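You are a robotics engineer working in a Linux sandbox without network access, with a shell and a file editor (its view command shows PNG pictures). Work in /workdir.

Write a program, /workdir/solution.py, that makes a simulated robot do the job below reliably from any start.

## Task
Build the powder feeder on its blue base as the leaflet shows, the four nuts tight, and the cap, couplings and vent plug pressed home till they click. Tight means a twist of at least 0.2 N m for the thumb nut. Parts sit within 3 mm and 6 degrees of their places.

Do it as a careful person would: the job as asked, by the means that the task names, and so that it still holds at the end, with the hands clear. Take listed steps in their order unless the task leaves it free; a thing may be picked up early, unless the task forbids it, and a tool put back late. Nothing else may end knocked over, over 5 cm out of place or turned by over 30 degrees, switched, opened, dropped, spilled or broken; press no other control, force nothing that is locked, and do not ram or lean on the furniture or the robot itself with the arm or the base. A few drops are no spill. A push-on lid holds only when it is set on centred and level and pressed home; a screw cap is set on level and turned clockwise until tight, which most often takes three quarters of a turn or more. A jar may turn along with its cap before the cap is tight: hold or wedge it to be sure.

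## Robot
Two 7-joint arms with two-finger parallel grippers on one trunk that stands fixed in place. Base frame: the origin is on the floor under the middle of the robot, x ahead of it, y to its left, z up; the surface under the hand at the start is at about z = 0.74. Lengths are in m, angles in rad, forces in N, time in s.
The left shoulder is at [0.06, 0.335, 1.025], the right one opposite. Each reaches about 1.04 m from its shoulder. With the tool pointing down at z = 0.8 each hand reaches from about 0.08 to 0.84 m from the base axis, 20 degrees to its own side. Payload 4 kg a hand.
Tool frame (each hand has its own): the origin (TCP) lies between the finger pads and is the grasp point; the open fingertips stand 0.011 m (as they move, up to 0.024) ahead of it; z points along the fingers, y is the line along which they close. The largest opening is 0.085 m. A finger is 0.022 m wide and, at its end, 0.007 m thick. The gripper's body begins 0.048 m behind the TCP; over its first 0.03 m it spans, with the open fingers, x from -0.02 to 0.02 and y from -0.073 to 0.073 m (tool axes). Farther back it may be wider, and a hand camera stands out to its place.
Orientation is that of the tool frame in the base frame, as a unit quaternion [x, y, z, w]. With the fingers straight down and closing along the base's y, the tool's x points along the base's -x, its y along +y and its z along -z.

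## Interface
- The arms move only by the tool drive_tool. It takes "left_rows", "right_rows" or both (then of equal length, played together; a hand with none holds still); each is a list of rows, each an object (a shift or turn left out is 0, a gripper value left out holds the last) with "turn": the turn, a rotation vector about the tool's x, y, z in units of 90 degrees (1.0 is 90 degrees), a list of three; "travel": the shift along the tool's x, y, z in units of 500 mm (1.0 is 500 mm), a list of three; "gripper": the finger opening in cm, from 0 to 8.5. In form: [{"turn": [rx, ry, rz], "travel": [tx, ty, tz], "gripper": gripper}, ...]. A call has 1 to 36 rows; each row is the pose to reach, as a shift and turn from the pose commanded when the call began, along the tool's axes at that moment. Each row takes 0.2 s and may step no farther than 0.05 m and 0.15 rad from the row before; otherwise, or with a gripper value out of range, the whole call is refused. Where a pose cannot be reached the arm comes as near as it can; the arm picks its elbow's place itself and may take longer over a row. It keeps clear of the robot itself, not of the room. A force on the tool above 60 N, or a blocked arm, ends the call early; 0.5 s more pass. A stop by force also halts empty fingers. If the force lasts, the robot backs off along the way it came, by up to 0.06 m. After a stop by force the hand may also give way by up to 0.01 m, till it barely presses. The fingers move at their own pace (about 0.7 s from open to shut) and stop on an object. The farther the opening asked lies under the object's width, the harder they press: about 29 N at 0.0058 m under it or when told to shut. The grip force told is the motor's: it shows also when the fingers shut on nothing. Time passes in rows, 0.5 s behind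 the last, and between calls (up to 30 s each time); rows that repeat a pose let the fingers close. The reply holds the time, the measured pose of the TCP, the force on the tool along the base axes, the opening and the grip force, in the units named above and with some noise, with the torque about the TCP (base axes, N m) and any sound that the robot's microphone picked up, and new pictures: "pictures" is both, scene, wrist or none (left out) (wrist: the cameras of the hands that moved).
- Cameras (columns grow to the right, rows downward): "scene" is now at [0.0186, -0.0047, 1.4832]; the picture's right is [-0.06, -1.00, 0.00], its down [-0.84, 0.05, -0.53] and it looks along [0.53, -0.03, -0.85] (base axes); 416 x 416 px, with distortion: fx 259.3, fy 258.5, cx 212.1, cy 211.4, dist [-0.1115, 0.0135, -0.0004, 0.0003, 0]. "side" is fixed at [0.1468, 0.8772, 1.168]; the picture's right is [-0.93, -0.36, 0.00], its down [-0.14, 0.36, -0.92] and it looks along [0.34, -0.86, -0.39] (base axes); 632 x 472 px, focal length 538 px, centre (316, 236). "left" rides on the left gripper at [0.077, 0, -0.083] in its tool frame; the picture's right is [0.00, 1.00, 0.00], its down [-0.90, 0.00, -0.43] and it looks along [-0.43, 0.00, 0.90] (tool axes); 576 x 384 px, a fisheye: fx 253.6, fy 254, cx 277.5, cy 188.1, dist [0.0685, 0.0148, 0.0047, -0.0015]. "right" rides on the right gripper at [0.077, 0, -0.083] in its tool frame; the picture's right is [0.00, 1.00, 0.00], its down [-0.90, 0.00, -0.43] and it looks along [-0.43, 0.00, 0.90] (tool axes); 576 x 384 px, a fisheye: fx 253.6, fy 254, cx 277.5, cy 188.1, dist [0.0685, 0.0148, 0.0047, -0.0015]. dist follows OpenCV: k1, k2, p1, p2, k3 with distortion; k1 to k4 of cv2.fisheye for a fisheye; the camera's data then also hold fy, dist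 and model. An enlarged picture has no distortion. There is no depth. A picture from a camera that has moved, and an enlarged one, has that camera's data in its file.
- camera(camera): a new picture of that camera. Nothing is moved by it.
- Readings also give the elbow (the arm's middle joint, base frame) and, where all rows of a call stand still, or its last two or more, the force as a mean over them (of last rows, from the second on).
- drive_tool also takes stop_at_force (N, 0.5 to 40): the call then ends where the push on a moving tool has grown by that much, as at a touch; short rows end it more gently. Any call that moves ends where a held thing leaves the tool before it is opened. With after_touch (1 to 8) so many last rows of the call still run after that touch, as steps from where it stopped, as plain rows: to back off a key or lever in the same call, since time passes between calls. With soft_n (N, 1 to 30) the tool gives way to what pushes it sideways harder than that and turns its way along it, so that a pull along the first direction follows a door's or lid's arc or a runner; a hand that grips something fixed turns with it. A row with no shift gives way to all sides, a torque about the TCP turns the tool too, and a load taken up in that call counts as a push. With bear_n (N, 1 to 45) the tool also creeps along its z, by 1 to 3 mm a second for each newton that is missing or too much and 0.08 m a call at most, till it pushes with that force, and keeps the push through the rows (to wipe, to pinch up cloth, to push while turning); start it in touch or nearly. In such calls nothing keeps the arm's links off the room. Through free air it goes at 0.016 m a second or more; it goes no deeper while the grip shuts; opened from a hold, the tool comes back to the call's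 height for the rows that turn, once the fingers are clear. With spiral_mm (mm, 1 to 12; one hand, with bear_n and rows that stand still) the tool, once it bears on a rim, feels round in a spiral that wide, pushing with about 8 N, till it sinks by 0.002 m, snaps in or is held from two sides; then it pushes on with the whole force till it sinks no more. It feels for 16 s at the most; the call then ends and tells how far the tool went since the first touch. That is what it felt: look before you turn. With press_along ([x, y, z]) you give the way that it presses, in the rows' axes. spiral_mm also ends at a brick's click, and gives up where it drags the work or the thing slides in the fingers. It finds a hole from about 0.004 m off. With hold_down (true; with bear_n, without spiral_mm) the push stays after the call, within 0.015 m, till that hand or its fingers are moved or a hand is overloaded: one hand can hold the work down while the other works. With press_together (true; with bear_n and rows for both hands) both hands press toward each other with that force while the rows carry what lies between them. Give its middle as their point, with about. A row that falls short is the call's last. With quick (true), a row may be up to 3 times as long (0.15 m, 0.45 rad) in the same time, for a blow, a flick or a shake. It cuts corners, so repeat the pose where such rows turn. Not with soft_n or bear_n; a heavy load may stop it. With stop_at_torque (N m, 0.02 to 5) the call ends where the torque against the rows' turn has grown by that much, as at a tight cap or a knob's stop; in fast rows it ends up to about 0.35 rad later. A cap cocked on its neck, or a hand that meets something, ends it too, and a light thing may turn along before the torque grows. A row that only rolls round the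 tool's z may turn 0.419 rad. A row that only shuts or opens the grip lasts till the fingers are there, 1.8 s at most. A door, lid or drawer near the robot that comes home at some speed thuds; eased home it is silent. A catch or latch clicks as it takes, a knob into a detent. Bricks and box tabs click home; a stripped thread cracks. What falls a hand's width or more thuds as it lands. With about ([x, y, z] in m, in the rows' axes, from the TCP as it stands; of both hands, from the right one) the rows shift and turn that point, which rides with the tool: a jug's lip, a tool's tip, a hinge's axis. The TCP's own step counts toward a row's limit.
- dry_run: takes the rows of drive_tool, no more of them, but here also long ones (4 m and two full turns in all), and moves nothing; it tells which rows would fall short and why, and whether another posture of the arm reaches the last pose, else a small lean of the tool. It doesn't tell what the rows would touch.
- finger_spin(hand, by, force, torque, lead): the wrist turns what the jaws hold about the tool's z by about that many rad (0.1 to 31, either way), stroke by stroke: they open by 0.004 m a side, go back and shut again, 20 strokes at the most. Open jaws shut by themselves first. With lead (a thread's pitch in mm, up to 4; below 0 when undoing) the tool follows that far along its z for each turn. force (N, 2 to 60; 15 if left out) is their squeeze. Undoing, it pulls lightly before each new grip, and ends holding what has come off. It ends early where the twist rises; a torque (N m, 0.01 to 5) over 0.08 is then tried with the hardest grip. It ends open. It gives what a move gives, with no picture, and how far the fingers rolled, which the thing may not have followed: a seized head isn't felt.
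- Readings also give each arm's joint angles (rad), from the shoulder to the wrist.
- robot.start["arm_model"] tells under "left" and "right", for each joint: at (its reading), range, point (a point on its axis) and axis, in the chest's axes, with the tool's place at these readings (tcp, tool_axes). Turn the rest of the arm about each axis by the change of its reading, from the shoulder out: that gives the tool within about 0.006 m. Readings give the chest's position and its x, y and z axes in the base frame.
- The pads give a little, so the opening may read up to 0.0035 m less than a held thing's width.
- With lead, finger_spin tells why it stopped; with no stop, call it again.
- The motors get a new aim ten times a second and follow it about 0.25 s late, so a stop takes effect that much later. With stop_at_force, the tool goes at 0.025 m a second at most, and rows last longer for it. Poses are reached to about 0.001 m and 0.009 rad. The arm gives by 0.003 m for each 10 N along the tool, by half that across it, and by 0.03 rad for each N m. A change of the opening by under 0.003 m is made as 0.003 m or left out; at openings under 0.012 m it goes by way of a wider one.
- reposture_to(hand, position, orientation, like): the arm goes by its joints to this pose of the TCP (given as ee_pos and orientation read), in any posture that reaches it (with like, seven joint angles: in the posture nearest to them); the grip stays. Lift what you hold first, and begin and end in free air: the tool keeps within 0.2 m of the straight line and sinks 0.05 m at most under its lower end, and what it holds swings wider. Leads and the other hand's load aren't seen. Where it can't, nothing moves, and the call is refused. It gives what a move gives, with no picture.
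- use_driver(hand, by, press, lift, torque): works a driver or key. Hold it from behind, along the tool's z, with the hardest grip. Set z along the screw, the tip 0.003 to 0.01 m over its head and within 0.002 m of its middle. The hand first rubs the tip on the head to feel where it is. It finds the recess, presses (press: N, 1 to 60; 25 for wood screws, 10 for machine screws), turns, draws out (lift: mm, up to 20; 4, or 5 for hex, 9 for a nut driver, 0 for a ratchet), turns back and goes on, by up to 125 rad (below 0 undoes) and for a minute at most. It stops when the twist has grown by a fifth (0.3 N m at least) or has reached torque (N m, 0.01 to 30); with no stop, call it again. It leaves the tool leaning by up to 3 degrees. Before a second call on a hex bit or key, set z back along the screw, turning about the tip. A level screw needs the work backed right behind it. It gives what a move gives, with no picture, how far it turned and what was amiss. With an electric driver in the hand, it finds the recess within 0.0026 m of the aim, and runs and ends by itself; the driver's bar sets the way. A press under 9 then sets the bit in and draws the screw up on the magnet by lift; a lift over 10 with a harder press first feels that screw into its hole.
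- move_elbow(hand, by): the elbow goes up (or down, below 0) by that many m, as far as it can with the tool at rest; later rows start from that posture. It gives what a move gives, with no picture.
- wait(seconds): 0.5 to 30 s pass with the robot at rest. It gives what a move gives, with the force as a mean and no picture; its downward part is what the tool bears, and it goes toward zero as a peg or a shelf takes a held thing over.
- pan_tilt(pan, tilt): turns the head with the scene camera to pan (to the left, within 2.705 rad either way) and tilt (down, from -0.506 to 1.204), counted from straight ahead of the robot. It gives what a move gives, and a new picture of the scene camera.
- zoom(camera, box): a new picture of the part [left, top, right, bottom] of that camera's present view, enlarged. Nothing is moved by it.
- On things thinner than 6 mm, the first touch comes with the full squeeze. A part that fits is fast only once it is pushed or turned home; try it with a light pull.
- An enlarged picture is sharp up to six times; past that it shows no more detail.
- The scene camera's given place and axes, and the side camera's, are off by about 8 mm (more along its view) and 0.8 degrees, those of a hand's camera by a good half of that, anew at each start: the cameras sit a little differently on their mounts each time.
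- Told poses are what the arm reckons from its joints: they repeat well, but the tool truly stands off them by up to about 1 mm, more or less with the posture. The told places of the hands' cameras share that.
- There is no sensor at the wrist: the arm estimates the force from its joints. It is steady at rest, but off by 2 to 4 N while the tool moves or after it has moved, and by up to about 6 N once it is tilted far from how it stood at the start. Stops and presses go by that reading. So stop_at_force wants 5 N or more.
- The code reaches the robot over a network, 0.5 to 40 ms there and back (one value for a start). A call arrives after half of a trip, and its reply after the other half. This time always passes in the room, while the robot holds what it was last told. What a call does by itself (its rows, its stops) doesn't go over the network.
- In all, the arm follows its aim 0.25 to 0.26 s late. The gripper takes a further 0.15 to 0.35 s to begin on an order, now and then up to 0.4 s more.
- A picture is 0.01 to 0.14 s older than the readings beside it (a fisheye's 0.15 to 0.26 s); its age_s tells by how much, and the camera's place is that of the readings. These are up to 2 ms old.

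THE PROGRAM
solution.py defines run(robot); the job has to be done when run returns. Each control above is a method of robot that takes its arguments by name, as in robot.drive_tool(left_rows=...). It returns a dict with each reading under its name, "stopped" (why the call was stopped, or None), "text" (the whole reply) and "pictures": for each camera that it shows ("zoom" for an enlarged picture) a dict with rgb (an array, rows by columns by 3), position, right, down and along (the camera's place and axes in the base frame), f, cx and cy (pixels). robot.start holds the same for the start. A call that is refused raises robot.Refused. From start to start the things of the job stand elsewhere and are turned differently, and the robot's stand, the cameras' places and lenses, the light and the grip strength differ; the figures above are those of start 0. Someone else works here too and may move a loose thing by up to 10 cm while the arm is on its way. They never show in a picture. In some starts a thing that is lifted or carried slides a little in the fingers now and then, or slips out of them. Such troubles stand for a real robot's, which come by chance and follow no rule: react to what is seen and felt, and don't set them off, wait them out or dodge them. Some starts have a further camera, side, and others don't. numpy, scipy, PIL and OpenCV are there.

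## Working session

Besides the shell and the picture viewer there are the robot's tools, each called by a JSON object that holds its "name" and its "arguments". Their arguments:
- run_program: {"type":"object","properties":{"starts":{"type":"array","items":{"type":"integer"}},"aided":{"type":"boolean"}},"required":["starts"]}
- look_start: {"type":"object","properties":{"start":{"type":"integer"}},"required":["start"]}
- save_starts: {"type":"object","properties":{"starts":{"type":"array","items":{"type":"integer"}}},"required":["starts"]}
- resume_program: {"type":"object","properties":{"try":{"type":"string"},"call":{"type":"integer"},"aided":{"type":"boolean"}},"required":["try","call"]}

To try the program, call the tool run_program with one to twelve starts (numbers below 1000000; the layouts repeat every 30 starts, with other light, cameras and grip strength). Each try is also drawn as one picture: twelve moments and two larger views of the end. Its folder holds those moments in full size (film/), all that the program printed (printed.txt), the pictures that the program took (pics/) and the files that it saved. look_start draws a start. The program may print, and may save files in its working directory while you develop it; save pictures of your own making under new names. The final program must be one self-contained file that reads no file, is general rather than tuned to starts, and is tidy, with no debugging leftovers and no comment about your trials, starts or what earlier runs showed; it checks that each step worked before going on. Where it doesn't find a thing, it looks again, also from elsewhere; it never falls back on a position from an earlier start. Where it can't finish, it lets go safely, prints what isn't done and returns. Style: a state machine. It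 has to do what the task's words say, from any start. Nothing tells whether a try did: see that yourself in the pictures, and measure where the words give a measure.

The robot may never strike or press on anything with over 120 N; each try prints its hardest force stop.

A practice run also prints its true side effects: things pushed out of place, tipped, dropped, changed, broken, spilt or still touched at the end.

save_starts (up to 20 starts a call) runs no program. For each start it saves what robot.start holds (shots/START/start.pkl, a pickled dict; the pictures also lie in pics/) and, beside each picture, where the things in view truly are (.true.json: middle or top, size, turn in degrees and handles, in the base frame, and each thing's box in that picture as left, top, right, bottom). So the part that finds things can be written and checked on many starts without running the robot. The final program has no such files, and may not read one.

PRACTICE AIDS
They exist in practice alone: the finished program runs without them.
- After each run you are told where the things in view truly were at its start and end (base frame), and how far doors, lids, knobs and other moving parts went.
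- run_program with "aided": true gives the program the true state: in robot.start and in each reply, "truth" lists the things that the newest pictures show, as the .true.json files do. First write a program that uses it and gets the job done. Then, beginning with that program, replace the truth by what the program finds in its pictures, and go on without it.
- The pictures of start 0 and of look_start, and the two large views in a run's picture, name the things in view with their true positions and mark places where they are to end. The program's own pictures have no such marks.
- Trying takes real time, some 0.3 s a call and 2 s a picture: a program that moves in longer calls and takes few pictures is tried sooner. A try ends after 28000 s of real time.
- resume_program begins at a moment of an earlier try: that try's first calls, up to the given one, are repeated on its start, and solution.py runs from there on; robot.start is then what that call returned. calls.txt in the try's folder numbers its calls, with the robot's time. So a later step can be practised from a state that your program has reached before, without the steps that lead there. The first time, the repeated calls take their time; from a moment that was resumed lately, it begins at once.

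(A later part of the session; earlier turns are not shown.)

```bash
cd /workdir; cat src/30_vision.py src/25_parts.py
```

```text
# ---------------------------------------------------------------------------
# Pictures and model fitting
# ---------------------------------------------------------------------------

TOLD_MOUNT = frame((77.0, 0.0, -83.0), [[0, -1, 0], [1, 0, 0], [0, 0, 1]]) @ turn(-X * 25.5 * DEG)
EDGE_BINS = 8

# Each paint's tint against that of the table, and how far it may stray.
PAINTS = {
    "wood": ((0.0, 0.0, -0.1), (0.08, 0.11, 0.6)),
    "blue": ((-0.55, 0.8, -0.45), (0.35, 0.33, 1.0)),
    "green": ((-0.9, -0.15, -0.15), (0.45, 0.3, 1.0)),
    "red": ((0.7, 0.1, -0.7), (0.4, 0.3, 1.0)),
    "orange": ((0.35, -0.4, -0.3), (0.2, 0.35, 1.0)),
    "yellow": ((-0.02, -0.75, 0.0), (0.17, 0.45, 0.8)),
    "brass": ((0.04, -0.5, -0.2), (0.2, 0.36, 1.1)),
    "white": ((-0.17, 0.28, 0.25), (0.14, 0.19, 0.6)),
    "metal": ((-0.19, 0.32, 0.0), (0.14, 0.18, 1.0)),
    "slate": ((-0.22, 0.38, -0.7), (0.15, 0.2, 0.6)),
    "black": ((-0.12, 0.24, -1.2), (0.2, 0.28, 0.7)),
    "clear": ((-0.11, 0.17, 0.0), (0.11, 0.15, 0.5)),
}
SHINY = ("brass", "metal", "white", "clear")


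def sample(image, uv):
    """Bilinear values of an image at pixel positions of any shape."""
    flat = uv.reshape(-1, 2).astype(np.float32) - 0.5
    padded = np.zeros((-(-len(flat) // 512) * 512, 2), np.float32)
    padded[:len(flat)] = flat
    values = cv2.remap(image, padded.reshape(-1, 512, 2), None, cv2.INTER_LINEAR,
                       borderMode=cv2.BORDER_CONSTANT)
    return values.reshape(len(padded), -1)[:len(flat)].reshape(uv.shape[:-1] + image.shape[2:])


def likeness(tints, paint, lying=False):
    """How much tints look like a paint, from 0 to 1. A lying clear tube shows both its walls, and so looks grey."""
    if lying and paint == "clear":
        return np.maximum(likeness(tints, "clear"), likeness(tints, "metal"))
    middle, spread = np.array(PAINTS[paint], np.float32)
    alike = 1 / (1 + (((tints[..., :3] - middle) / spread) ** 2).sum(-1) ** 3)
    return np.maximum(alike, tints[..., 3]) if paint in SHINY else alike


class View:
    """A picture, its camera's pose, and the things that rode with the camera."""

    def __init__(self, picture, mount=TOLD_MOUNT, riders=(), wood=None):
        self.rgb = np.ascontiguousarray(picture["rgb"])
        self.focal = np.array([picture["f"], picture.get("fy", picture["f"])])
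        self.centre = np.array([picture["cx"], picture["cy"]])
        self.size = np.array(self.rgb.shape[1::-1])
        self.lens = picture["dist"] if picture.get("model") == "fisheye" else None
        axes = np.array([picture["right"], picture["down"], picture["along"]]).T
        told = frame(1000 * np.array(picture["position"]), Rotation.from_matrix(axes).as_matrix())
        self.tool = told @ inverse(TOLD_MOUNT)
        self.riders = [(model, self.tool @ pose) for model, pose in riders]
        self.wood = wood
        self.set_mount(mount)

    def set_mount(self, mount):
        self.pose = self.tool @ mount
        self.back, self.eye = inverse(self.pose), place(self.pose)

    def image_of(self, local):
        """Pixels of points given in the camera's frame."""
        if self.lens is None:
            return self.centre + self.focal * local[..., :2] / np.maximum(local[..., 2:], 1e-3)
        radius = np.linalg.norm(local[..., :2], axis=-1, keepdims=True) + 1e-9
        angle = np.arctan2(radius, local[..., 2:])
        bent = angle * (1 + sum(k * angle ** (2 * i + 2) for i, k in enumerate(self.lens)))
        return self.centre + self.focal * local[..., :2] / radius * bent

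    def project(self, points):
        return self.image_of(apply(self.back, points))

    def rays(self, uv):
        local = (np.asarray(uv, float) - self.centre) / self.focal
        return np.concatenate([local, np.ones_like(local[..., :1])], -1) @ self.pose[:3, :3].T

    def on_level(self, uv, z):
        rays = self.rays(uv)
        return self.eye + rays * (z - self.eye[2]) / rays[..., 2:]

    def contains(self, uv, margin=3):
        return np.all((uv > margin) & (uv < self.size - margin), axis=-1)

    def scale(self, point):
        """Pixels per mm at a point."""
        return self.focal[0] / max(apply(self.back, point)[2], 1.0)

    def shows(self, points, others=()):
        """Which points lie in the picture with nothing known before them."""
        seen = self.contains(self.project(points))
        seen[seen] = ~hidden(self.eye, points[seen], [*others, *self.riders])
        return seen

    def tints(self):
        """At a third of the size: logs of red over green, blue over green and green; and glare."""
        small = cv2.resize(self.rgb, tuple(self.size // 3), interpolation=cv2.INTER_AREA)
        red, green, blue = np.moveaxis(np.log(small + np.float32(8)), 2, 0)
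        return np.dstack([red - green, blue - green, green, small[..., :2].min(2) > 238])

    def tint_at(self, points):
        """The tints that the picture has at these points, against that of the table."""
        return sample(self.tints, np.clip(self.project(points), 2, self.size - 2) / 3) - self.wood

    @functools.lru_cache(maxsize=6)
    def gradients(self):
        """Gradients along u and v of brightness and colour, in 1/32 of the picture's grain."""
        log = np.log(self.rgb.astype(np.float32) + 30)
        red, green, blue = np.moveaxis(log, 2, 0)
        along_u, along_v = [], []
        for plane, blur in (((red + green + blue) / 3, 0.9), ((red - blue) / 2, 1.2),
                            (green - (red + blue) / 2, 1.2)):
            plane = cv2.GaussianBlur(plane, (0, 0), blur)
            du, dv = cv2.Scharr(plane, -1, 1, 0), cv2.Scharr(plane, -1, 0, 1)
            grain = max(0.75 * (np.median(np.abs(du[::5, ::5])) + np.median(np.abs(dv[::5, ::5]))), 0.038)
            along_u.append((32 / grain * du).astype(np.int16))
            along_v.append((32 / grain * dv).astype(np.int16))
        return cv2.merge(along_u), cv2.merge(along_v)

    def ridges(self):
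        """The weight of the sharp edge at each pixel and the direction across it, both in bytes."""
        gu, gv = (g.astype(np.float32) / 32 for g in self.gradients())
        uu, vv, uv = (np.einsum("ijk,ijk->ij", a, b) for a, b in ((gu, gu), (gv, gv), (gu, gv)))
        angle = 0.5 * np.arctan2(2 * uv, uu - vv)
        strength = np.sqrt((uu + vv + np.hypot(uu - vv, 2 * uv)) / 2)
        v, u = np.nonzero(strength > 1.5)
        at, across = np.stack([u, v], 1) + 0.5, np.stack([np.cos(angle[v, u]), np.sin(angle[v, u])], 1)
        weight = np.zeros(strength.shape, np.uint8)
        if len(at):
            near, far = ([sample(strength, at + side * gap * across) for side in (-1, 1)] for gap in (1, 3))
            here = strength[v, u]
            weight[v, u] = 255 * (here >= np.maximum(*near)) * edge_weight(here - np.minimum(*far))
        return weight, (angle % math.pi * 255.9 / math.pi).astype(np.uint8)

    @functools.lru_cache(maxsize=6)
    def edge_maps(self, blur):
        return edge_maps(*self.ridges, blur)


def edge_maps(weight, angle, blur):
    """For each edge direction, how close each pixel is to a sharp edge of that direction."""
    disc = cv2.getStructuringElement(cv2.MORPH_ELLIPSE, (2 * blur + 1,) * 2)
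    width = 256 // EDGE_BINS
    along = [np.abs((angle - np.uint8(k * width)).view(np.int8).astype(np.int16)) < 0.85 * width
             for k in range(EDGE_BINS)]
    return np.array([cv2.GaussianBlur(cv2.dilate(weight * mask, disc), (0, 0), 0.6 * blur) for mask in along])


def edge_bins(along):
    """Which edge map serves for edges that run in these directions."""
    return np.round(np.arctan2(-along[..., 0], along[..., 1]) * EDGE_BINS / math.pi).astype(int) % EDGE_BINS


def edge_weight(strength):
    """0 for grain, near 1 for a plain edge."""
    excess = np.maximum(strength - 1.5, 0)
    return excess / (excess + 2.5)


class Outline:
    """The points on a model's edges that a view shows, with the edges' normals in the picture."""

    def __init__(self, view, model, pose, others=(), spacing=5.0):
        self.view = view
        self.scale = view.scale(apply(pose, model.middle))
        local, tangents, numbers = model.edges(apply(inverse(pose), view.eye), spacing / self.scale)
        points = apply(pose, local)
        uv = view.project(points)
        keep = np.flatnonzero(view.shows(points, [(model, pose), *others]))
        along = view.project(points[keep] + 0.1 * tangents[keep] @ pose[:3, :3].T) - uv[keep]
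        clear = np.linalg.norm(along, axis=1) > 0.012 * self.scale
        keep, along = keep[clear], unit(along[clear])
        self.local, self.points, self.uv, self.numbers = local[keep], points[keep], uv[keep], numbers[keep]
        self.along, self.normals = along, along[:, ::-1] * [1, -1]

    def __len__(self):
        return len(self.uv)

    def offsets(self, reach):
        """Offset in pixels from each point to the likeliest edge within reach, and its weight."""
        steps = np.arange(-math.ceil(reach) - 3, math.ceil(reach) + 3.1, 0.5)
        uv = (self.uv[:, None, None] + steps[None, :, None, None] * self.normals[:, None, None]
              + np.array([-2.0, 0, 2.0])[None, None, :, None] * self.along[:, None, None])
        gu, gv = (sample(g, uv).mean(2) / 32 for g in self.view.gradients())
        profile = np.linalg.norm(gu * self.normals[:, None, :1] + gv * self.normals[:, None, 1:], axis=2)
        mid, before, after = profile[:, 6:-6], profile[:, 5:-7], profile[:, 7:-5]
        sharp = edge_weight(mid - np.minimum(profile[:, :-12], profile[:, 12:]))
        sharp *= (mid >= before) & (mid > after)
        where = steps[6:-6] + 0.25 * (after - before) / np.maximum(2 * mid - before - after, 1e-6)
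        best = np.argmax(sharp * np.exp(-2 * (steps[6:-6] / reach) ** 2), axis=1)
        rows = np.arange(len(best))
        weight = sharp[rows, best]
        return np.where(weight > 0, where[rows, best], 0), weight

    def matches(self):
        """How well each point lies on an edge of the picture, from 0 to 1."""
        if len(self) < 8:
            return np.zeros(len(self))
        reach = max(1.2, 0.25 * self.scale)
        offsets, weights = self.offsets(2 * reach)
        return np.minimum(2 * weights, 1) * np.exp(-0.5 * (offsets / reach) ** 2)

    def runs_along(self, other):
        """Which points lie on edges of another outline."""
        if not len(self) or not len(other):
            return np.zeros(len(self), bool)
        gaps, nearest = KDTree(other.uv).query(self.uv, k=[1, 2, 3])
        nearest = np.minimum(nearest, len(other) - 1)
        normals = other.normals[nearest]
        return np.any((gaps < 5 + 1.5 * self.scale) & (np.abs(dot(normals, self.normals[:, None])) > 0.97)
                      & (np.abs(dot(normals, other.uv[nearest] - self.uv[:, None])) < 1.5 * self.scale), axis=1)

    def slopes(self, origin):
        """Pixels along the normals for a shift of the points and for a turn about the origin."""
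        moved = np.stack([self.view.project(self.points + 0.01 * axis) - self.uv for axis in (X, Y, Z)], 1)
        by_shift = np.einsum("nij,nj->ni", moved, self.normals) / 0.01
        return np.hstack([by_shift, np.cross(self.points - origin, by_shift)])


def moved(pose, six):
    """A pose shifted and turned about its own origin, along the axes of the base frame."""
    return frame(place(pose) + six[:3], turn(six[3:])[:3, :3] @ pose[:3, :3])


def scan(model, poses, views, grid, step, others=()):
    """Edge score of each pose (rows) moved by each shift of the grid (columns); longer outlines count more."""
    scores, counts = np.zeros((len(poses), len(grid))), np.zeros(len(poses))
    for k, pose in enumerate(poses):
        for view in views:
            outline = Outline(view, model, pose, others, spacing=max(4.0, view.scale(place(pose)) * step))
            if len(outline) < 8:
                continue
            maps = view.edge_maps(int(np.clip(round(0.6 * step * outline.scale), 1, 12)))
            thin = slice(None, None, len(outline) // 250 + 1)
            bins = edge_bins(outline.along[thin])
            points, shifts = apply(view.back, outline.points[thin]), grid @ view.back[:3, :3].T
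            for first in range(0, len(grid), 500):
                pixels = view.image_of(points + shifts[first:first + 500, None])
                u, v = np.moveaxis(np.clip(pixels, 0, view.size - 1).astype(int), 2, 0)
                scores[k, first:first + 500] += maps[bins, v, u].mean(1) * len(outline) ** 0.5
            counts[k] += len(outline) ** 0.5
    return scores / (255 * counts.max(initial=1))


def lattice(reach, step, axes=(X, Y)):
    """Shifts on a grid along the axes, as far as reach (one number, or one for each axis)."""
    reach = np.broadcast_to(reach, len(axes))
    ticks = [np.arange(-(r // step), r // step + 1) * step for r in reach]
    return np.array(list(itertools.product(*ticks))) @ np.array(axes)


def polish(model, pose, views, spread, others=(), reaches=(1.2, 0.7, 0.4, 0.3), axes=None):
    """Fits a pose to the edges of the views.

    spread holds how far the pose may be off along and about each of the axes, 0 where it is known.
    """
    basis = np.kron(np.eye(2), np.eye(3) if axes is None else axes) * np.asarray(spread, float)
    total = np.zeros(6)
    for reach in reaches:
        rows, offsets, weights = [], [], []
        for view in views:
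            outline = Outline(view, model, pose, others)
            if len(outline):
                pixels = max(reach * outline.scale, 1.5)
                offset, weight = outline.offsets(pixels)
                rows.append(outline.slopes(place(pose)) @ basis / pixels)
                offsets.append(offset / pixels)
                weights.append(weight)
        if not rows:
            break
        change = robust_step(np.vstack(rows), np.concatenate(offsets), np.concatenate(weights), total)
        total += change
        pose = moved(pose, basis @ change)
    return pose


def robust_step(rows, offsets, weights, total):
    """Least squares that shrugs off wrong matches; total + result is held toward zero."""
    change = np.zeros(rows.shape[1])
    for width in (0.6, 0.45, 0.3, 0.25):
        w = weights / (1 + ((offsets - rows @ change) / width) ** 2) ** 2
        normal = rows.T @ (rows * w[:, None]) + np.eye(len(change))
        change = np.linalg.solve(normal, rows.T @ (w * offsets) - total)
    return change


def support(model, pose, views, others=()):
    """The share of a thing's outlines that lies on edges of the pictures."""
    return mean_of([Outline(view, model, pose, others).matches() for view in views])


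def mean_of(arrays):
    return sum(float(array.sum()) for array in arrays) / max(sum(len(array) for array in arrays), 1)


def refit(model, pose, views, grid, spread, others=(), turns=((0, 0, 0),), axes=None, pivot=None):
    """Tries the shifts of a grid and the turns about a pivot on a pose, and polishes the best outcome."""
    pivot = frame(apply(pose, model.middle) if pivot is None else pivot)
    poses = [pivot @ turn(vector) @ inverse(pivot) @ pose for vector in turns]
    scores = scan(model, poses, views, grid, 0.7, others) - 0.002 * np.linalg.norm(grid, axis=1)
    best, nudge = np.unravel_index(scores.argmax(), scores.shape)
    return polish(model, frame(grid[nudge]) @ poses[best], views, spread, others, axes=axes)


def wood_tint(views):
    """The tint of the table top in one camera's pictures."""
    tints = np.vstack([view.tints[::4, ::4].reshape(-1, 4) for view in views])
    wooden = (np.abs(tints[:, 0] - 0.25) < 0.18) & (np.abs(tints[:, 1] + 0.42) < 0.22) & (tints[:, 3] == 0)
    return np.median(tints[wooden], axis=0)


def paint_match(model, pose, views, others=()):
    """The share of a thing's visible surface that has the right colour."""
    local, paints = model.skin
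    points, matches = apply(pose, local), [np.zeros(1)]
    for view in views:
        seen = view.shows(points, [(model, pose), *others])
        matches += [likeness(view.tint_at(points[seen & (paints == paint)]), paint, abs(pose[2, 2]) < 0.7)
                    for paint in sorted(set(paints[seen]))]
    return float(np.concatenate(matches).mean())


# ---------------------------------------------------------------------------
# How the parts rest and how they are held
# ---------------------------------------------------------------------------


@dataclass(frozen=True)
class Grip:
    """A line along which the fingers may close on a part.

    It runs through the point (0, offset, height) along the part's y axis, turned by spin; a round part turns with it.
    The fingertips stay above floor. A rough grip is only good for shifting the part on the table.
    """

    width: float
    height: float
    floor: float
    offset: float = 0.0
    spin: float = 0.0
    rough: bool = False


def all_round(width, height, floor, offset=0.0):
    return tuple(Grip(width, height, floor, offset, spin * DEG) for spin in range(0, 360, 15))


@dataclass(frozen=True, eq=False)
class Kind:
    """A kind of thing. It fits its place in so many turns about its axis; 0 stands for any.

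    leans are the angles from upright at which it can also rest; sockets are its places in the rack.
    """

    name: str
    model: Model
    paint: str
    turns: int = 0
    grips: tuple = ()
    leans: tuple = ()
    sockets: tuple = ()

    @property
    def tippy(self):
        """Whether it needs a socket to stand safely."""
        return bool(self.sockets)

    @property
    def flat(self):
        """Whether it is low and small enough to hide under another part."""
        return self.model.high[2] < 21 and self.model.radius < 35

    def rests(self):
        """Its poses on a level surface through the origin, the upright one first."""
        found = []
        for lean in (0, *self.leans):
            for spin in [grip.spin for grip in self.grips] if lean % 180 and self.turns else (0,):
                pose = turn_y(lean * DEG) @ turn_z(-spin)
                found.append(frame(-apply(pose, self.model.middle) * [1, 1, 0]
                                   - Z * apply(pose, self.model.corners)[:, 2].min()) @ pose)
        return found


def rack_socket(x, y, depth):
    return shift(x, y, RACK_TOP - depth)


STEM_SOCKETS = tuple(rack_socket(-32, y, 9) for y in (-68, -14, 40))
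COVER_GRIPS = tuple(Grip(40, 22, 12, 30, spin * DEG, rough=spin != 0) for spin in range(0, 180, 15))
SHOE_GRIPS = (Grip(28, 48.5, 43), Grip(22, 48.5, 43, spin=90 * DEG))

KINDS = {kind.name: kind for kind in [
    Kind("rack", RACK, "slate", 1),
    Kind("base", BASE, "blue", 1),
    Kind("cover", COVER, "metal", 1, COVER_GRIPS),
    Kind("disc", DISC, "metal", 4, all_round(27, 13, 7.5)),
    Kind("chamber ring", CHAMBER_RING, "clear", 0, all_round(5.4, 40, 28, offset=55.1), (90,)),
    Kind("lid", LID, "blue", 0, all_round(56, 14.5, 9.5), (90, 180)),
    Kind("sieve", SIEVE, "orange", 0, all_round(52, 15.5, 11.5), (90, 180)),
    Kind("funnel", FUNNEL, "metal", 0, all_round(58, 49, 40), (67, 180), (rack_socket(22, 78, 19),)),
    Kind("glide ring", GLIDE_RING, "white", 0, all_round(44, 5.5, 1.5), (90,)),
    Kind("sight tube", SIGHT_TUBE, "clear", 0, all_round(50, 43, 30), (90,)),
    Kind("white shoe", shoe("white"), "white", 2, SHOE_GRIPS, (85, 180)),
    Kind("black shoe", shoe("black"), "black", 2, SHOE_GRIPS, (85, 180)),
    Kind("stirrer", STIRRER, "brass", 0, all_round(12, 66, 58), (99,), (rack_socket(22, 14, 16),)),
    Kind("green coupling", coupling("green"), "green", 0, all_round(16, 19, 11.5), (90, 180), STEM_SOCKETS),
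    Kind("yellow coupling", coupling("yellow"), "yellow", 0, all_round(16, 19, 11.5), (90, 180), STEM_SOCKETS),
    Kind("nut", NUT, "brass", 0, all_round(27.6, 8.5, 3), (90, 180)),
    Kind("cap", CAP, "red", 0, all_round(18, 7.5, 2), (90, 180)),
    Kind("vent plug", VENT_PLUG, "black", 0, all_round(18, 15.5, 11), (90, 180), STEM_SOCKETS)]}
```

```bash
cd /workdir; cat src/40_arm.py; cat dev/devlib.py; cat dev/hooks.py
```

```text
# ---------------------------------------------------------------------------
# Arms
# ---------------------------------------------------------------------------

DOWN = frame(axes=np.diag([-1.0, 1.0, -1.0]))
UPPER_ARM, FOREARM, ARM_RADIUS = 420.8, 314.5, 50.0
NEAREST, FARTHEST = 265.0, 731.0
ROW_SHIFT, ROW_TURN, ROWS_PER_CALL = 36.0, 0.13, 34
TOUCH = 10.0
SWIVEL, LAST_ROLL = 15 * DEG, 3.0


def pointing_down(position, yaw=0.0, tilt=0.0):
    """A tool pose with the camera toward the yaw; a tilt above 0 lifts the camera's side."""
    return level(position, yaw + math.pi) @ DOWN @ turn_y(tilt)


def straightened(pose, share=1.0):
    """A tool pose with that share of its lean taken out."""
    lean = rotvec(swing(pose[:3, 2], -Z))
    return frame(place(pose), (turn(share * lean) @ pose)[:3, :3])


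def between(start, end, step=ROW_SHIFT, extra_roll=0.0):
    """Poses from start (left out) to end: the tool's axis swings the short way while it rolls."""
    lean = rotvec(swing(start[:3, 2], end[:3, 2]))
    roll = heading(inverse(turn(lean) @ frame(axes=start[:3, :3])) @ end) + extra_roll
    travel = place(end) - place(start)
    count = max(1, math.ceil(np.linalg.norm(travel) / step),
                math.ceil(math.hypot(np.linalg.norm(lean), roll) / ROW_TURN))
    return [frame(place(start) + t * travel, (turn(t * lean) @ start @ turn_z(t * roll))[:3, :3])
            for t in np.arange(1, count + 1) / count]


def stepped(start, path, step):
    """A path with poses filled in, so that no shift is longer than a step."""
    return [pose for a, b in zip([start, *path], path) for pose in between(a, b, step)]


class Arm:
    """One arm with its hand and camera."""

    def __init__(self, robot, side):
        self.robot, self.side = robot, side
        self.outward = 1 if side == "left" else -1
        chest = frame(1000 * np.array(robot.start["chest position"]), np.array(robot.start["chest axes"]).T)
        self.shoulder = apply(chest, 1000 * np.array(robot.start["arm_model"][side]["point"][1]))
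        self.parked = pointing_down((420, self.outward * 600, 1030), self.outward * 30 * DEG)
        self.mount, self.mount_support, self.wood = TOLD_MOUNT, 0.0, None
        self.load, self.clicked = None, False
        self.note(robot.start)
        self.aim = self.pose
        self.lens = View(robot.start["pictures"][side])
        self.camera_offset = place(self.lens.tool) - place(self.pose)

    def note(self, reply):
        def reading(name):
            return np.array(reply[f"{self.side}_{name}"], float)

        self.pose = frame(1000 * reading("ee_pos"), Rotation.from_quat(reading("orientation")).as_matrix())
        self.opening = 1000 * float(reading("grip_width"))
        self.elbow, self.joints = 1000 * reading("elbow"), reading("joint angles")
        self.clicked |= any(sound in str(reply.get("heard")) for sound in ("snap", "click"))
        self.stopped, self.still = reply["stopped"], False

    # What the arm can do

    def to_wrist(self, pose):
        return pose[..., :3, 3] - WRIST_BEHIND * pose[..., :3, 2] - self.shoulder

    def swivel(self):
        """How far the elbow is swung outward from its highest place."""
        ahead = unit(self.to_wrist(self.pose))
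        left, upper = unit(np.cross(Z, ahead)), self.elbow - self.shoulder
        return math.atan2(self.outward * left @ upper, np.cross(ahead, left) @ upper)

    def to_elbow(self, to_wrist, swivel):
        distance = np.linalg.norm(to_wrist, axis=-1, keepdims=True)
        ahead = to_wrist / distance
        along = np.clip((UPPER_ARM ** 2 - FOREARM ** 2 + distance ** 2) / (2 * distance), 0, UPPER_ARM - 0.01)
        left = unit(np.cross(Z, ahead))
        up = np.cos(swivel) * np.cross(ahead, left) + np.sin(swivel) * self.outward * left
        return along * ahead + np.sqrt(UPPER_ARM ** 2 - along ** 2) * up

    def sweep(self, pose):
        """Points along the arm at a tool pose, for every place that the robot may pick for the elbow."""
        to_wrist = self.to_wrist(pose)
        elbows = self.to_elbow(to_wrist, np.arange(-96, 97, 12)[:, None] * DEG)
        return self.shoulder + np.vstack([*np.linspace(elbows / 2, elbows, 6), *np.linspace(elbows, to_wrist, 10)])

    def usual_joints(self, pose):
        """The joint angles, one row for each joint, that reach tool poses with the elbow in its usual place."""
        to_wrist = self.to_wrist(pose)
        elbow = self.to_elbow(to_wrist, SWIVEL)
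        links = [Z, unit(elbow), unit(to_wrist - elbow), pose[..., :3, 2]]
        hinges = [Y, *(unit(np.cross(a, b)) for a, b in zip(links, links[1:])), -pose[..., :3, 1]]
        rolls = [self.outward * np.arctan2(dot(np.cross(a, b), link), dot(a, b))
                 for a, b, link in zip(hinges, hinges[1:], links)]
        bends = [np.arccos(np.clip(dot(a, b), -1, 1)) for a, b in zip(links, links[1:])]
        return np.array([-rolls[0], bends[0], rolls[1], bends[1], rolls[2], bends[2], rolls[3]])

    @property
    def twisted(self):
        """Whether the arm has drifted far from its usual posture."""
        return (abs(self.swivel() - SWIVEL) > 35 * DEG or self.joints[1] < 0
                or abs(self.joints[0] - self.usual_joints(self.pose)[0]) > 1.4)

    def farthest_roll(self, path):
        """How far the hand's roll gets from the middle of its range on a path from here."""
        rolls = np.unwrap([self.joints[6], *self.usual_joints(np.array([self.pose, *path]))[6]])
        return np.abs(rolls[2:]).max()

    def strain(self, pose):
        """0 for easy tool poses, rising to 1 where the arm's range ends."""
        to_wrist = self.to_wrist(pose)
        distance = np.linalg.norm(to_wrist, axis=-1)
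        twist, bend, roll = np.abs(self.usual_joints(pose)[4:])
        return np.max([0 * distance, 1 + (distance - FARTHEST) / 70, 1 + (NEAREST - distance) / 120,
                       (280 - np.linalg.norm(to_wrist[..., :2], axis=-1)) / 150,
                       (-self.outward * to_wrist[..., 1] - 480) / 200,
                       (twist - 1.2) / 0.9, (bend - 1.55) / 0.42, (0.85 - bend) / 0.5,
                       (roll - 1.6) / 1.1], axis=0)

    def effort(self, pose):
        """The cost of tool poses; infinite for those out of range."""
        strain = self.strain(pose)
        return np.where(strain <= 1, 4 * strain ** 3 + 0.03 * self.usual_joints(pose)[6] ** 2, np.inf)

    def within_reach(self, pose):
        to_wrist = self.to_wrist(pose)
        distance = np.linalg.norm(to_wrist)
        return frame(to_wrist * (np.clip(distance, NEAREST, FARTHEST + 1) / distance - 1)) @ pose

    # Motion

    def miss(self, pose):
        return apart(self.pose, pose)

    def drive(self, path, opening=None, **options):
        """Runs along poses that lie one row apart. True unless a call was stopped."""
        while path:
            origin = self.pose
            if self.miss(self.aim) < 2.5:
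                lag = inverse(self.pose) @ self.aim
                origin = self.pose @ frame(place(lag) / 2) @ turn(rotvec(lag) / 2)
            rows = []
            for pose in path[:ROWS_PER_CALL]:
                change = inverse(origin) @ pose
                rotation = rotvec(change)
                if np.linalg.norm(rotation) > 2.9:
                    break
                rows.append({"travel": (place(change) / 500).tolist(), "turn": (rotation / (90 * DEG)).tolist()})
            if opening is not None:
                rows[0]["gripper"] = min(opening, WIDEST) / 10
            self.aim, path = path[len(rows) - 1], path[len(rows):]
            self.note(self.robot.drive_tool(**{f"{self.side}_rows": rows}, **options))
            if self.stopped or path and self.miss(self.aim) > 15:
                self.aim = self.pose
                return False
            if path:
                path = between(self.pose, path[0]) + path[1:]
        return True

    def move(self, pose, step=ROW_SHIFT, **options):
        return self.drive(between(self.pose, self.within_reach(pose), step), **options)

    def creep(self, pose):
        """Moves gently; False where the hand met something on the way."""
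        return self.move(pose, 3.0, stop_at_force=TOUCH)

    def stay(self, rows, **options):
        self.note(self.robot.drive_tool(**{f"{self.side}_rows": rows}, **options))

    def set_opening(self, opening):
        self.stay([{"gripper": min(opening, WIDEST) / 10}])

    def press(self, force, seconds=2.4, **options):
        """Bears straight down with a force."""
        self.stay([{"travel": [0, 0, 0]}] * round(seconds / 0.2), bear_n=force,
                  press_along=(-self.pose[2, :3]).tolist(), **options)
        self.aim = self.pose

    def spin(self, angle, **options):
        """Turns what the fingers hold, stroke by stroke; gives how far they rolled."""
        reply = self.robot.finger_spin(hand=self.side, by=float(angle), **options)
        self.note(reply)
        self.aim = self.pose
        return float(reply.get("fingers rolled", 0.0))

    def reposture(self, pose):
        """Swings by the joints to a pose, in the usual posture. False if the robot refuses that."""
        like = np.clip(self.usual_joints(pose), -LAST_ROLL, LAST_ROLL)
        try:
            self.note(self.robot.reposture_to(hand=self.side, position=(place(pose) / 1000).tolist(), like=like.tolist(),
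                                              orientation=Rotation.from_matrix(pose[:3, :3]).as_quat().tolist()))
        except self.robot.Refused:
            return False
        self.aim = self.pose
        return True

    # Sight

    def look(self, point, radius, past_load=True):
        """A list with an enlarged picture of a ball around a point; empty if the camera does not face it."""
        if not self.still:
            self.note(self.robot.wait(seconds=0.5))
            self.still = True
        local = apply(inverse(self.pose @ self.mount), point)
        middle = self.lens.image_of(local)
        if local[2] < 20 or not self.lens.contains(middle, -20):
            return []
        half = np.clip(self.lens.focal[0] * math.atan2(radius, np.linalg.norm(local)), 44, 150)
        middle = np.clip(middle, half, self.lens.size - half)
        box = np.concatenate([middle - half, middle + half]).round().astype(int).tolist()
        picture = dict(self.robot.zoom(camera=self.side, box=box)["pictures"]["zoom"])
        self.camera_offset += 0.3 * (place(View(picture).tool) - place(self.pose) - self.camera_offset)
        picture["position"] = np.array(picture["position"]) - self.camera_offset / 1000
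        riders = [(gripper(self.opening), np.eye(4)), *([self.load] if self.load and past_load else [])]
        return [View(picture, self.mount, riders, self.wood)]

    def calibrate(self):
        """Finds how the camera sits on the hand from pictures of the finger pads, and keeps the best fit."""
        shots = []
        for opening in (50, 28, WIDEST):
            self.set_opening(opening)
            view, = self.look(apply(self.pose, Z * (fingertip(opening) - 20)), opening / 2 + 22)
            view.riders = []
            view.set_mount(TOLD_MOUNT)
            shots.append((view, Model([PadEdges(self.opening)])))
        view, pads = shots[0]
        grid = lattice(10, 1, (X, Y, Z))
        found = grid[scan(pads, [view.tool], [view], grid, 1.2).argmax()]
        mount = frame(-found @ view.tool[:3, :3]) @ TOLD_MOUNT
        spread, total = np.array([5, 5, 5, 0.015, 0.015, 0.015]), np.zeros(6)
        for reach in (2, 1.5, 1, 0.7, 0.5, 0.4, 0.3):
            rows, offsets, weights = [], [], []
            for view, pads in shots:
                view.set_mount(mount)
                outline = Outline(view, pads, view.tool)
                pixels = max(reach * outline.scale, 1.5)
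                offset, weight = outline.offsets(pixels)
                axes = np.kron(np.eye(2), view.tool[:3, :3]) * spread
                rows.append(-outline.slopes(view.eye) @ axes / pixels)
                offsets.append(offset / pixels)
                weights.append(weight)
            change = robust_step(np.vstack(rows), np.concatenate(offsets), np.concatenate(weights), total)
            total += change
            mount = moved(mount, change * spread)
        fit = min(support(pads, view.tool, [view]) for view, pads in shots)
        if fit > self.mount_support:
            self.mount, self.mount_support = mount, fit
import glob,pickle,sys,os,time
from PIL import Image
for _f in sorted(glob.glob('/workdir/src/[0-9]*.py')):
    exec(compile(open(_f).read(),_f,'exec'))
np.set_printoptions(precision=2,suppress=True,linewidth=160)
def tile(ims,cols,path='/tmp/m.png',scale=1):
    ims=[cv2.resize(i,None,fx=scale,fy=scale,interpolation=cv2.INTER_AREA) if scale!=1 else i for i in ims]
    h=max(i.shape[0] for i in ims);w=max(i.shape[1] for i in ims)
    W=np.zeros((h*((len(ims)+cols-1)//cols),w*cols,3),np.uint8)
    for k,i in enumerate(ims):
        if i.ndim==2: i=np.dstack([i]*3)
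        W[h*(k//cols):h*(k//cols)+i.shape[0],w*(k%cols):w*(k%cols)+i.shape[1]]=i
    Image.fromarray(W).save(path)
def label(im,t,y=16):
    im=np.ascontiguousarray(im).copy(); cv2.putText(im,str(t),(4,y),0,.55,(0,0,0),3); cv2.putText(im,str(t),(4,y),0,.55,(255,255,0),1); return im
def draw(view,things,others=(),up=1,col=True):
    im=cv2.resize(view.rgb,None,fx=up,fy=up,interpolation=cv2.INTER_CUBIC) if up!=1 else view.rgb.copy()
    for m,p in things:
        o=Outline(view,m,p,[t for t in things if t[0] is not m or t[1] is not p]+list(others))
        if not len(o): continue
        off,w=o.offsets(3)
        for u,a,b in zip(o.uv,off,w):
            c=(0,255,0) if b>0.2 and abs(a)<1.3 else (255,0,255)
            if up==1: im[int(u[1]),int(u[0])]=c
            else: cv2.circle(im,(int(u[0]*up),int(u[1]*up)),1,c,-1)
    return im
def ortho(view,pose,half,res,z=0):
    g=np.arange(-half,half,res)+res/2
    xx,yy=np.meshgrid(g,-g)
    return sample(view.rgb,view.project(apply(pose,np.dstack([xx,yy,np.full_like(xx,z)]))))
from scipy.spatial import cKDTree
def fit_dims(build,P,pose,views,spread=(3,3,0,0,0,.1),reaches=(2,1.5,1,1,.7,.5,.4,.3,.3),sp=2.0,fixed=(),others=(),vfree=0.15):
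    "P: dict of params; each view gets a little own shift"
    P=dict(P); names=[n for n in P if n not in fixed]; n=len(names); nv=len(views)
    S=np.r_[spread,[sp]*n,[vfree]*(3*nv)]; tot=np.zeros(len(S)); dv=np.zeros((nv,3))
    for reach in reaches:
        m=build(**P); ms=[build(**{**P,k:P[k]+1e-4}) for k in names]
        rows=[];offs=[];ws=[]
        for iv,v in enumerate(views):
            pv=shift(*dv[iv])@pose
            o=Outline(v,m,pv,others)
            if len(o)<5: continue
            px=max(reach*o.scale,1.5); a,w=o.offsets(px)
            eye=apply(inverse(pv),v.eye); L=m.edges(eye,5.0/o.scale)[0]; idx=cKDTree(L).query(o.local)[1]
            sl=o.slopes(place(pv)); J=np.zeros((len(o),n+3*nv))
            for j,mm in enumerate(ms):
                L2=mm.edges(eye,5.0/o.scale)[0]
                if len(L2)!=len(L): continue
                J[:,j]=(((L2[idx]-L[idx])/1e-4)@pose[:3,:3].T*sl[:,:3]).sum(1)
            J[:,n+3*iv:n+3*iv+3]=sl[:,:3]
            rows.append(np.hstack([sl,J])*S/px);offs.append(a/px);ws.append(w)
        ch=robust_step(np.vstack(rows),np.concatenate(offs),np.concatenate(ws),tot); tot+=ch; ch=ch*S
        pose=moved(pose,ch[:6]); dv+=ch[6+n:].reshape(-1,3)
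        for j,k in enumerate(names): P[k]+=ch[6+j]
    m=build(**P)
    print({k:round(float(x),2) for k,x in P.items()},place(pose),round(heading(pose)/DEG,2),'sup',np.array([support(m,shift(*d)@pose,[v],others) for v,d in zip(views,dv)]))
    return P,pose,m,dv
import json
def load_view(run,n,mount=None,riders=()):
    f=glob.glob(f'/workdir/runs/{run:03d}_*/pics/{n:03d}_zoom.png')[0]
    d=json.load(open(f[:-3]+'json')); d['rgb']=np.array(Image.open(f).convert('RGB'))
    return View(d,TOLD_MOUNT if mount is None else mount,riders)
def load_survey(s,run=15):
    d=pickle.load(open(f'/workdir/runs/{run:03d}_start{s}/survey.pkl','rb')); V=[]
    for x in d['views']:
        v=View.__new__(View); v.__dict__.update(x); v.riders=[(gripper(x['opening']),v.tool)]; V.append(v)
    for h in('left','right'):
        W=[v for v in V if v.side==h]; w=wood_tint(W)
        for v in W: v.wood=w
    return V
def truth(s):
    return json.load(open(glob.glob(f'/workdir/shots/{s%30}/pics/*scene.true.json')[0]))['things']

def mosaic(V,fn=lambda v:v.rgb,res=1.5,z=740,div=1):
    xx,yy=np.meshgrid(np.arange(1050,150,-res),np.arange(750,-750,-res),indexing='ij'); P=np.dstack([xx,yy,np.full_like(xx,z)]).reshape(-1,3)
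    acc=None; ws=np.zeros(len(P))+1e-12
    for v in V:
        k=v.shows(P); d=unit(P[k]-v.eye); w=(-d[:,2])**40
        val=sample(fn(v),v.project(P[k])/div).reshape(k.sum(),-1)
        if acc is None: acc=np.zeros((len(P),val.shape[1]))
        acc[k]+=val*w[:,None]; ws[k]+=w
    return (acc/ws[:,None]).reshape(xx.shape+(-1,))
TNAME={'feeder drive base':'base','glide ring':'glide ring','metering disc':'disc','chamber ring':'chamber ring','chamber cover':'cover','white spreader shoe':'white shoe','black suction shoe':'black shoe','hopper funnel':'funnel','stirrer cone':'stirrer','sight tube':'sight tube','powder sieve':'sieve','hopper lid':'lid','red hub cap':'cap','thumb nut':'nut'}
def stations_of(V):
    S=[]
    for v in V:
        if S and np.linalg.norm(S[-1][0].eye-v.eye)<5: S[-1].append(v)
        else: S.append([v])
    return [Station(x) for x in S]

def run_views(run,start,t0=0,t1=1e9):
    "list of (time, side, View) of a logged run"
    import re
    d0=f'/workdir/runs/{run:03d}_start{start}'
    times=[float(l.split()[1]) for l in open(d0+'/calls.txt') if l.split()[-1]=='zoom']
    files=sorted(glob.glob(d0+'/pics/*_zoom.png'),key=lambda f:int(os.path.basename(f).split('_')[0]))
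    moves=[(float(m[1]),m[2],float(m[3])) for l in open(d0+'/log.txt') if (m:=re.match(r'\d+ (\d+)s   (?:drive|repos|finge) ([lr]) .* w([0-9.]+) g',l))]
    M=pickle.load(open(d0+'/mounts.pkl','rb')); out=[]
    for t,f in zip(times,files):
        if not t0<=t<=t1: continue
        _,h,w=[m for m in moves if m[0]<=t-0.2][-1]; side='left' if h=='l' else 'right'
        d=json.load(open(f[:-3]+'json')); d['rgb']=np.array(Image.open(f).convert('RGB'))
        mount,wood,off=M[side]; d['position']=np.array(d['position'])-off/1000
        out.append((t,side,View(d,mount,[(gripper(w),np.eye(4))],wood)))
    return out
def log_time(run,start,call):
    return next(float(l.split()[1][:-1]) for l in open(f'/workdir/runs/{run:03d}_start{start}/log.txt') if l.split()[0].isdigit() and int(l.split()[0])>=call)

def views_at(run,s,call,dt=0.9):
    t=log_time(run,s,call); return [v for _,_,v in run_views(run,s,t-dt,t+dt)]
# ---- development hooks
cv2.setNumThreads(1)
def desc(a, p):
    return 'd%.0f t%.0f s%.2f' % (np.linalg.norm(a.to_wrist(p)), np.sign(p[2, 0])*angle_between(p[:3, 2], -Z)/DEG, a.strain(p))
def mname(m):
    return next((k.name for k in KINDS.values() if k.model is m), 'pads')
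_support = support
def support(model, pose, views, others=()):
    s = _support(model, pose, views, others); f = sys._getframe(1); who = f.f_code.co_name
    if who == 'evidence': return s
    if who in ('inspect', 'align', 'verify', 'confirm', 'measure_load', 'measure_nut', 'pick', 'check_feeder') and views:
        log(f' {who} {mname(model)} sup {s:.2f}', show(pose), f'eye {np.linalg.norm(views[0].eye-place(pose)):.0f} pts', sum(len(Outline(v, model, pose, others)) for v in views))
        ims = [draw(v, [(model, pose)], others) for v in views[-2:]]
        Spy.k += 1; cv2.imwrite(f'd_{Spy.k:04d}_{Spy.n}_{who}_{mname(model).replace(" ", "")}.jpg', np.hstack(ims)[..., ::-1], [1, 80])
    return s
Spy.k = 0
_judge = Station.judge
def judge(self, kind, pose, known):
    r = _judge(self, kind, pose, known)
    if sys._getframe(1).f_code.co_name == 'inspect':
        log(f' inspect {kind.name} score {r.score:.2f}', show(pose), f'eye {np.linalg.norm(self.eye-place(pose)):.0f}')
        Spy.k += 1; cv2.imwrite(f'd_{Spy.k:04d}_{Spy.n}_inspect_{kind.name.replace(" ", "")}.jpg', draw(self.views[0], [(kind.model, pose)], known)[..., ::-1], [1, 80])
    return r
Station.judge = judge
_assign = World.assign
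def assign(self, search, finds, least):
    _assign(self, search, finds, least)
    for t in self.things:
        for f in finds:
            if f.pose is t.pose: log(f' found {t.kind.name} {f.score:.2f}', t.middle, 'lean %.0f yaw %.0f' % (angle_between(t.pose[:3, 2], Z)/DEG, heading(t.pose)/DEG))
World.assign = assign
class DevJob(Job):
    def run(self):
        for st in State:
            if st is not State.DONE: setattr(self, st.name.lower(), self.wrap(st.name, getattr(self, st.name.lower())))
        Job.run(self)
    def wrap(self, name, f):
        def call():
            log(name, self.steps[0].part if self.steps else '', f'cpu {time.process_time():.0f}', 'swivel', *['%.0f' % (a.swivel()/DEG) for a in self.arms])
            try: return f()
            except (Setback, self.robot.Refused) as e:
                log('!!! SETBACK', name, self.steps[0].part if self.steps else '', e); raise
        return call
    def survey(self):
        r = Job.survey(self)
        for a in self.arms: log(' mount', a.side, '%.2f' % a.mount_support, place(a.mount)-place(TOLD_MOUNT), rotvec(a.mount@inverse(TOLD_MOUNT))/DEG)
        log(' table', *self.world.extent, 'leaflet', None if self.world.leaflet is None else place(self.world.leaflet), 'missing', [t.kind.name for t in self.world.missing()])
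        pickle.dump(({i: t.pose for i, t in enumerate(self.world.things)}, self.world.extent, self.world.leaflet), open('world.pkl', 'wb'))
        pickle.dump({a.side: (a.mount, a.wood, a.camera_offset) for a in self.arms}, open('mounts.pkl', 'wb'))
        return r
    def adopt(s, hop, state):
        r = Job.adopt(s, hop, state); h = s.hop; pl = s.planner(h.thing); w = h.hold.width
        rooms = pl.room_at_work(h.take, w+4), pl.room_at_work(h.put, w+4)
        log(f'>> {h.thing.kind.name} {h.arm.side[0]} {h.seat.finish.name} {"rack" if h.seat.receiver is s.world.rack else ""} c{h.cost:.1f} hc{h.hold.cost:.1f} w{w:.0f} | {desc(h.arm,h.take)} room {rooms[0]:.0f} | {desc(h.arm,h.put)} room {rooms[1]:.0f}')
        return r
    def note_load(s, held):
        old = s.hop.hold.held; Job.note_load(s, held)
        log(' load', place(held)-place(old), rotvec(held@inverse(old))/DEG)
    def sink(s, goal, heights):
        left = Job.sink(s, goal, heights); e = inverse(goal)@s.arm.pose
        log(f' sink left {left:.1f} xy', (place(s.arm.pose)-place(goal))[:2], 'rot', rotvec(e)/DEG)
        return left
def which_start(robot):
    return int(os.getcwd().split('start')[-1])
def prepare(job, start): pass
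def run(robot):
    import resource, traceback
    start = which_start(robot); log('start', start, os.getcwd())
    job = DevJob(Spy(robot)); prepare(job, start)
    try: job.run()
    except Exception:
        log(traceback.format_exc()); raise
    finally: log('END cpu %.0f rss %d' % (time.process_time(), resource.getrusage(0).ru_maxrss/1024))
```

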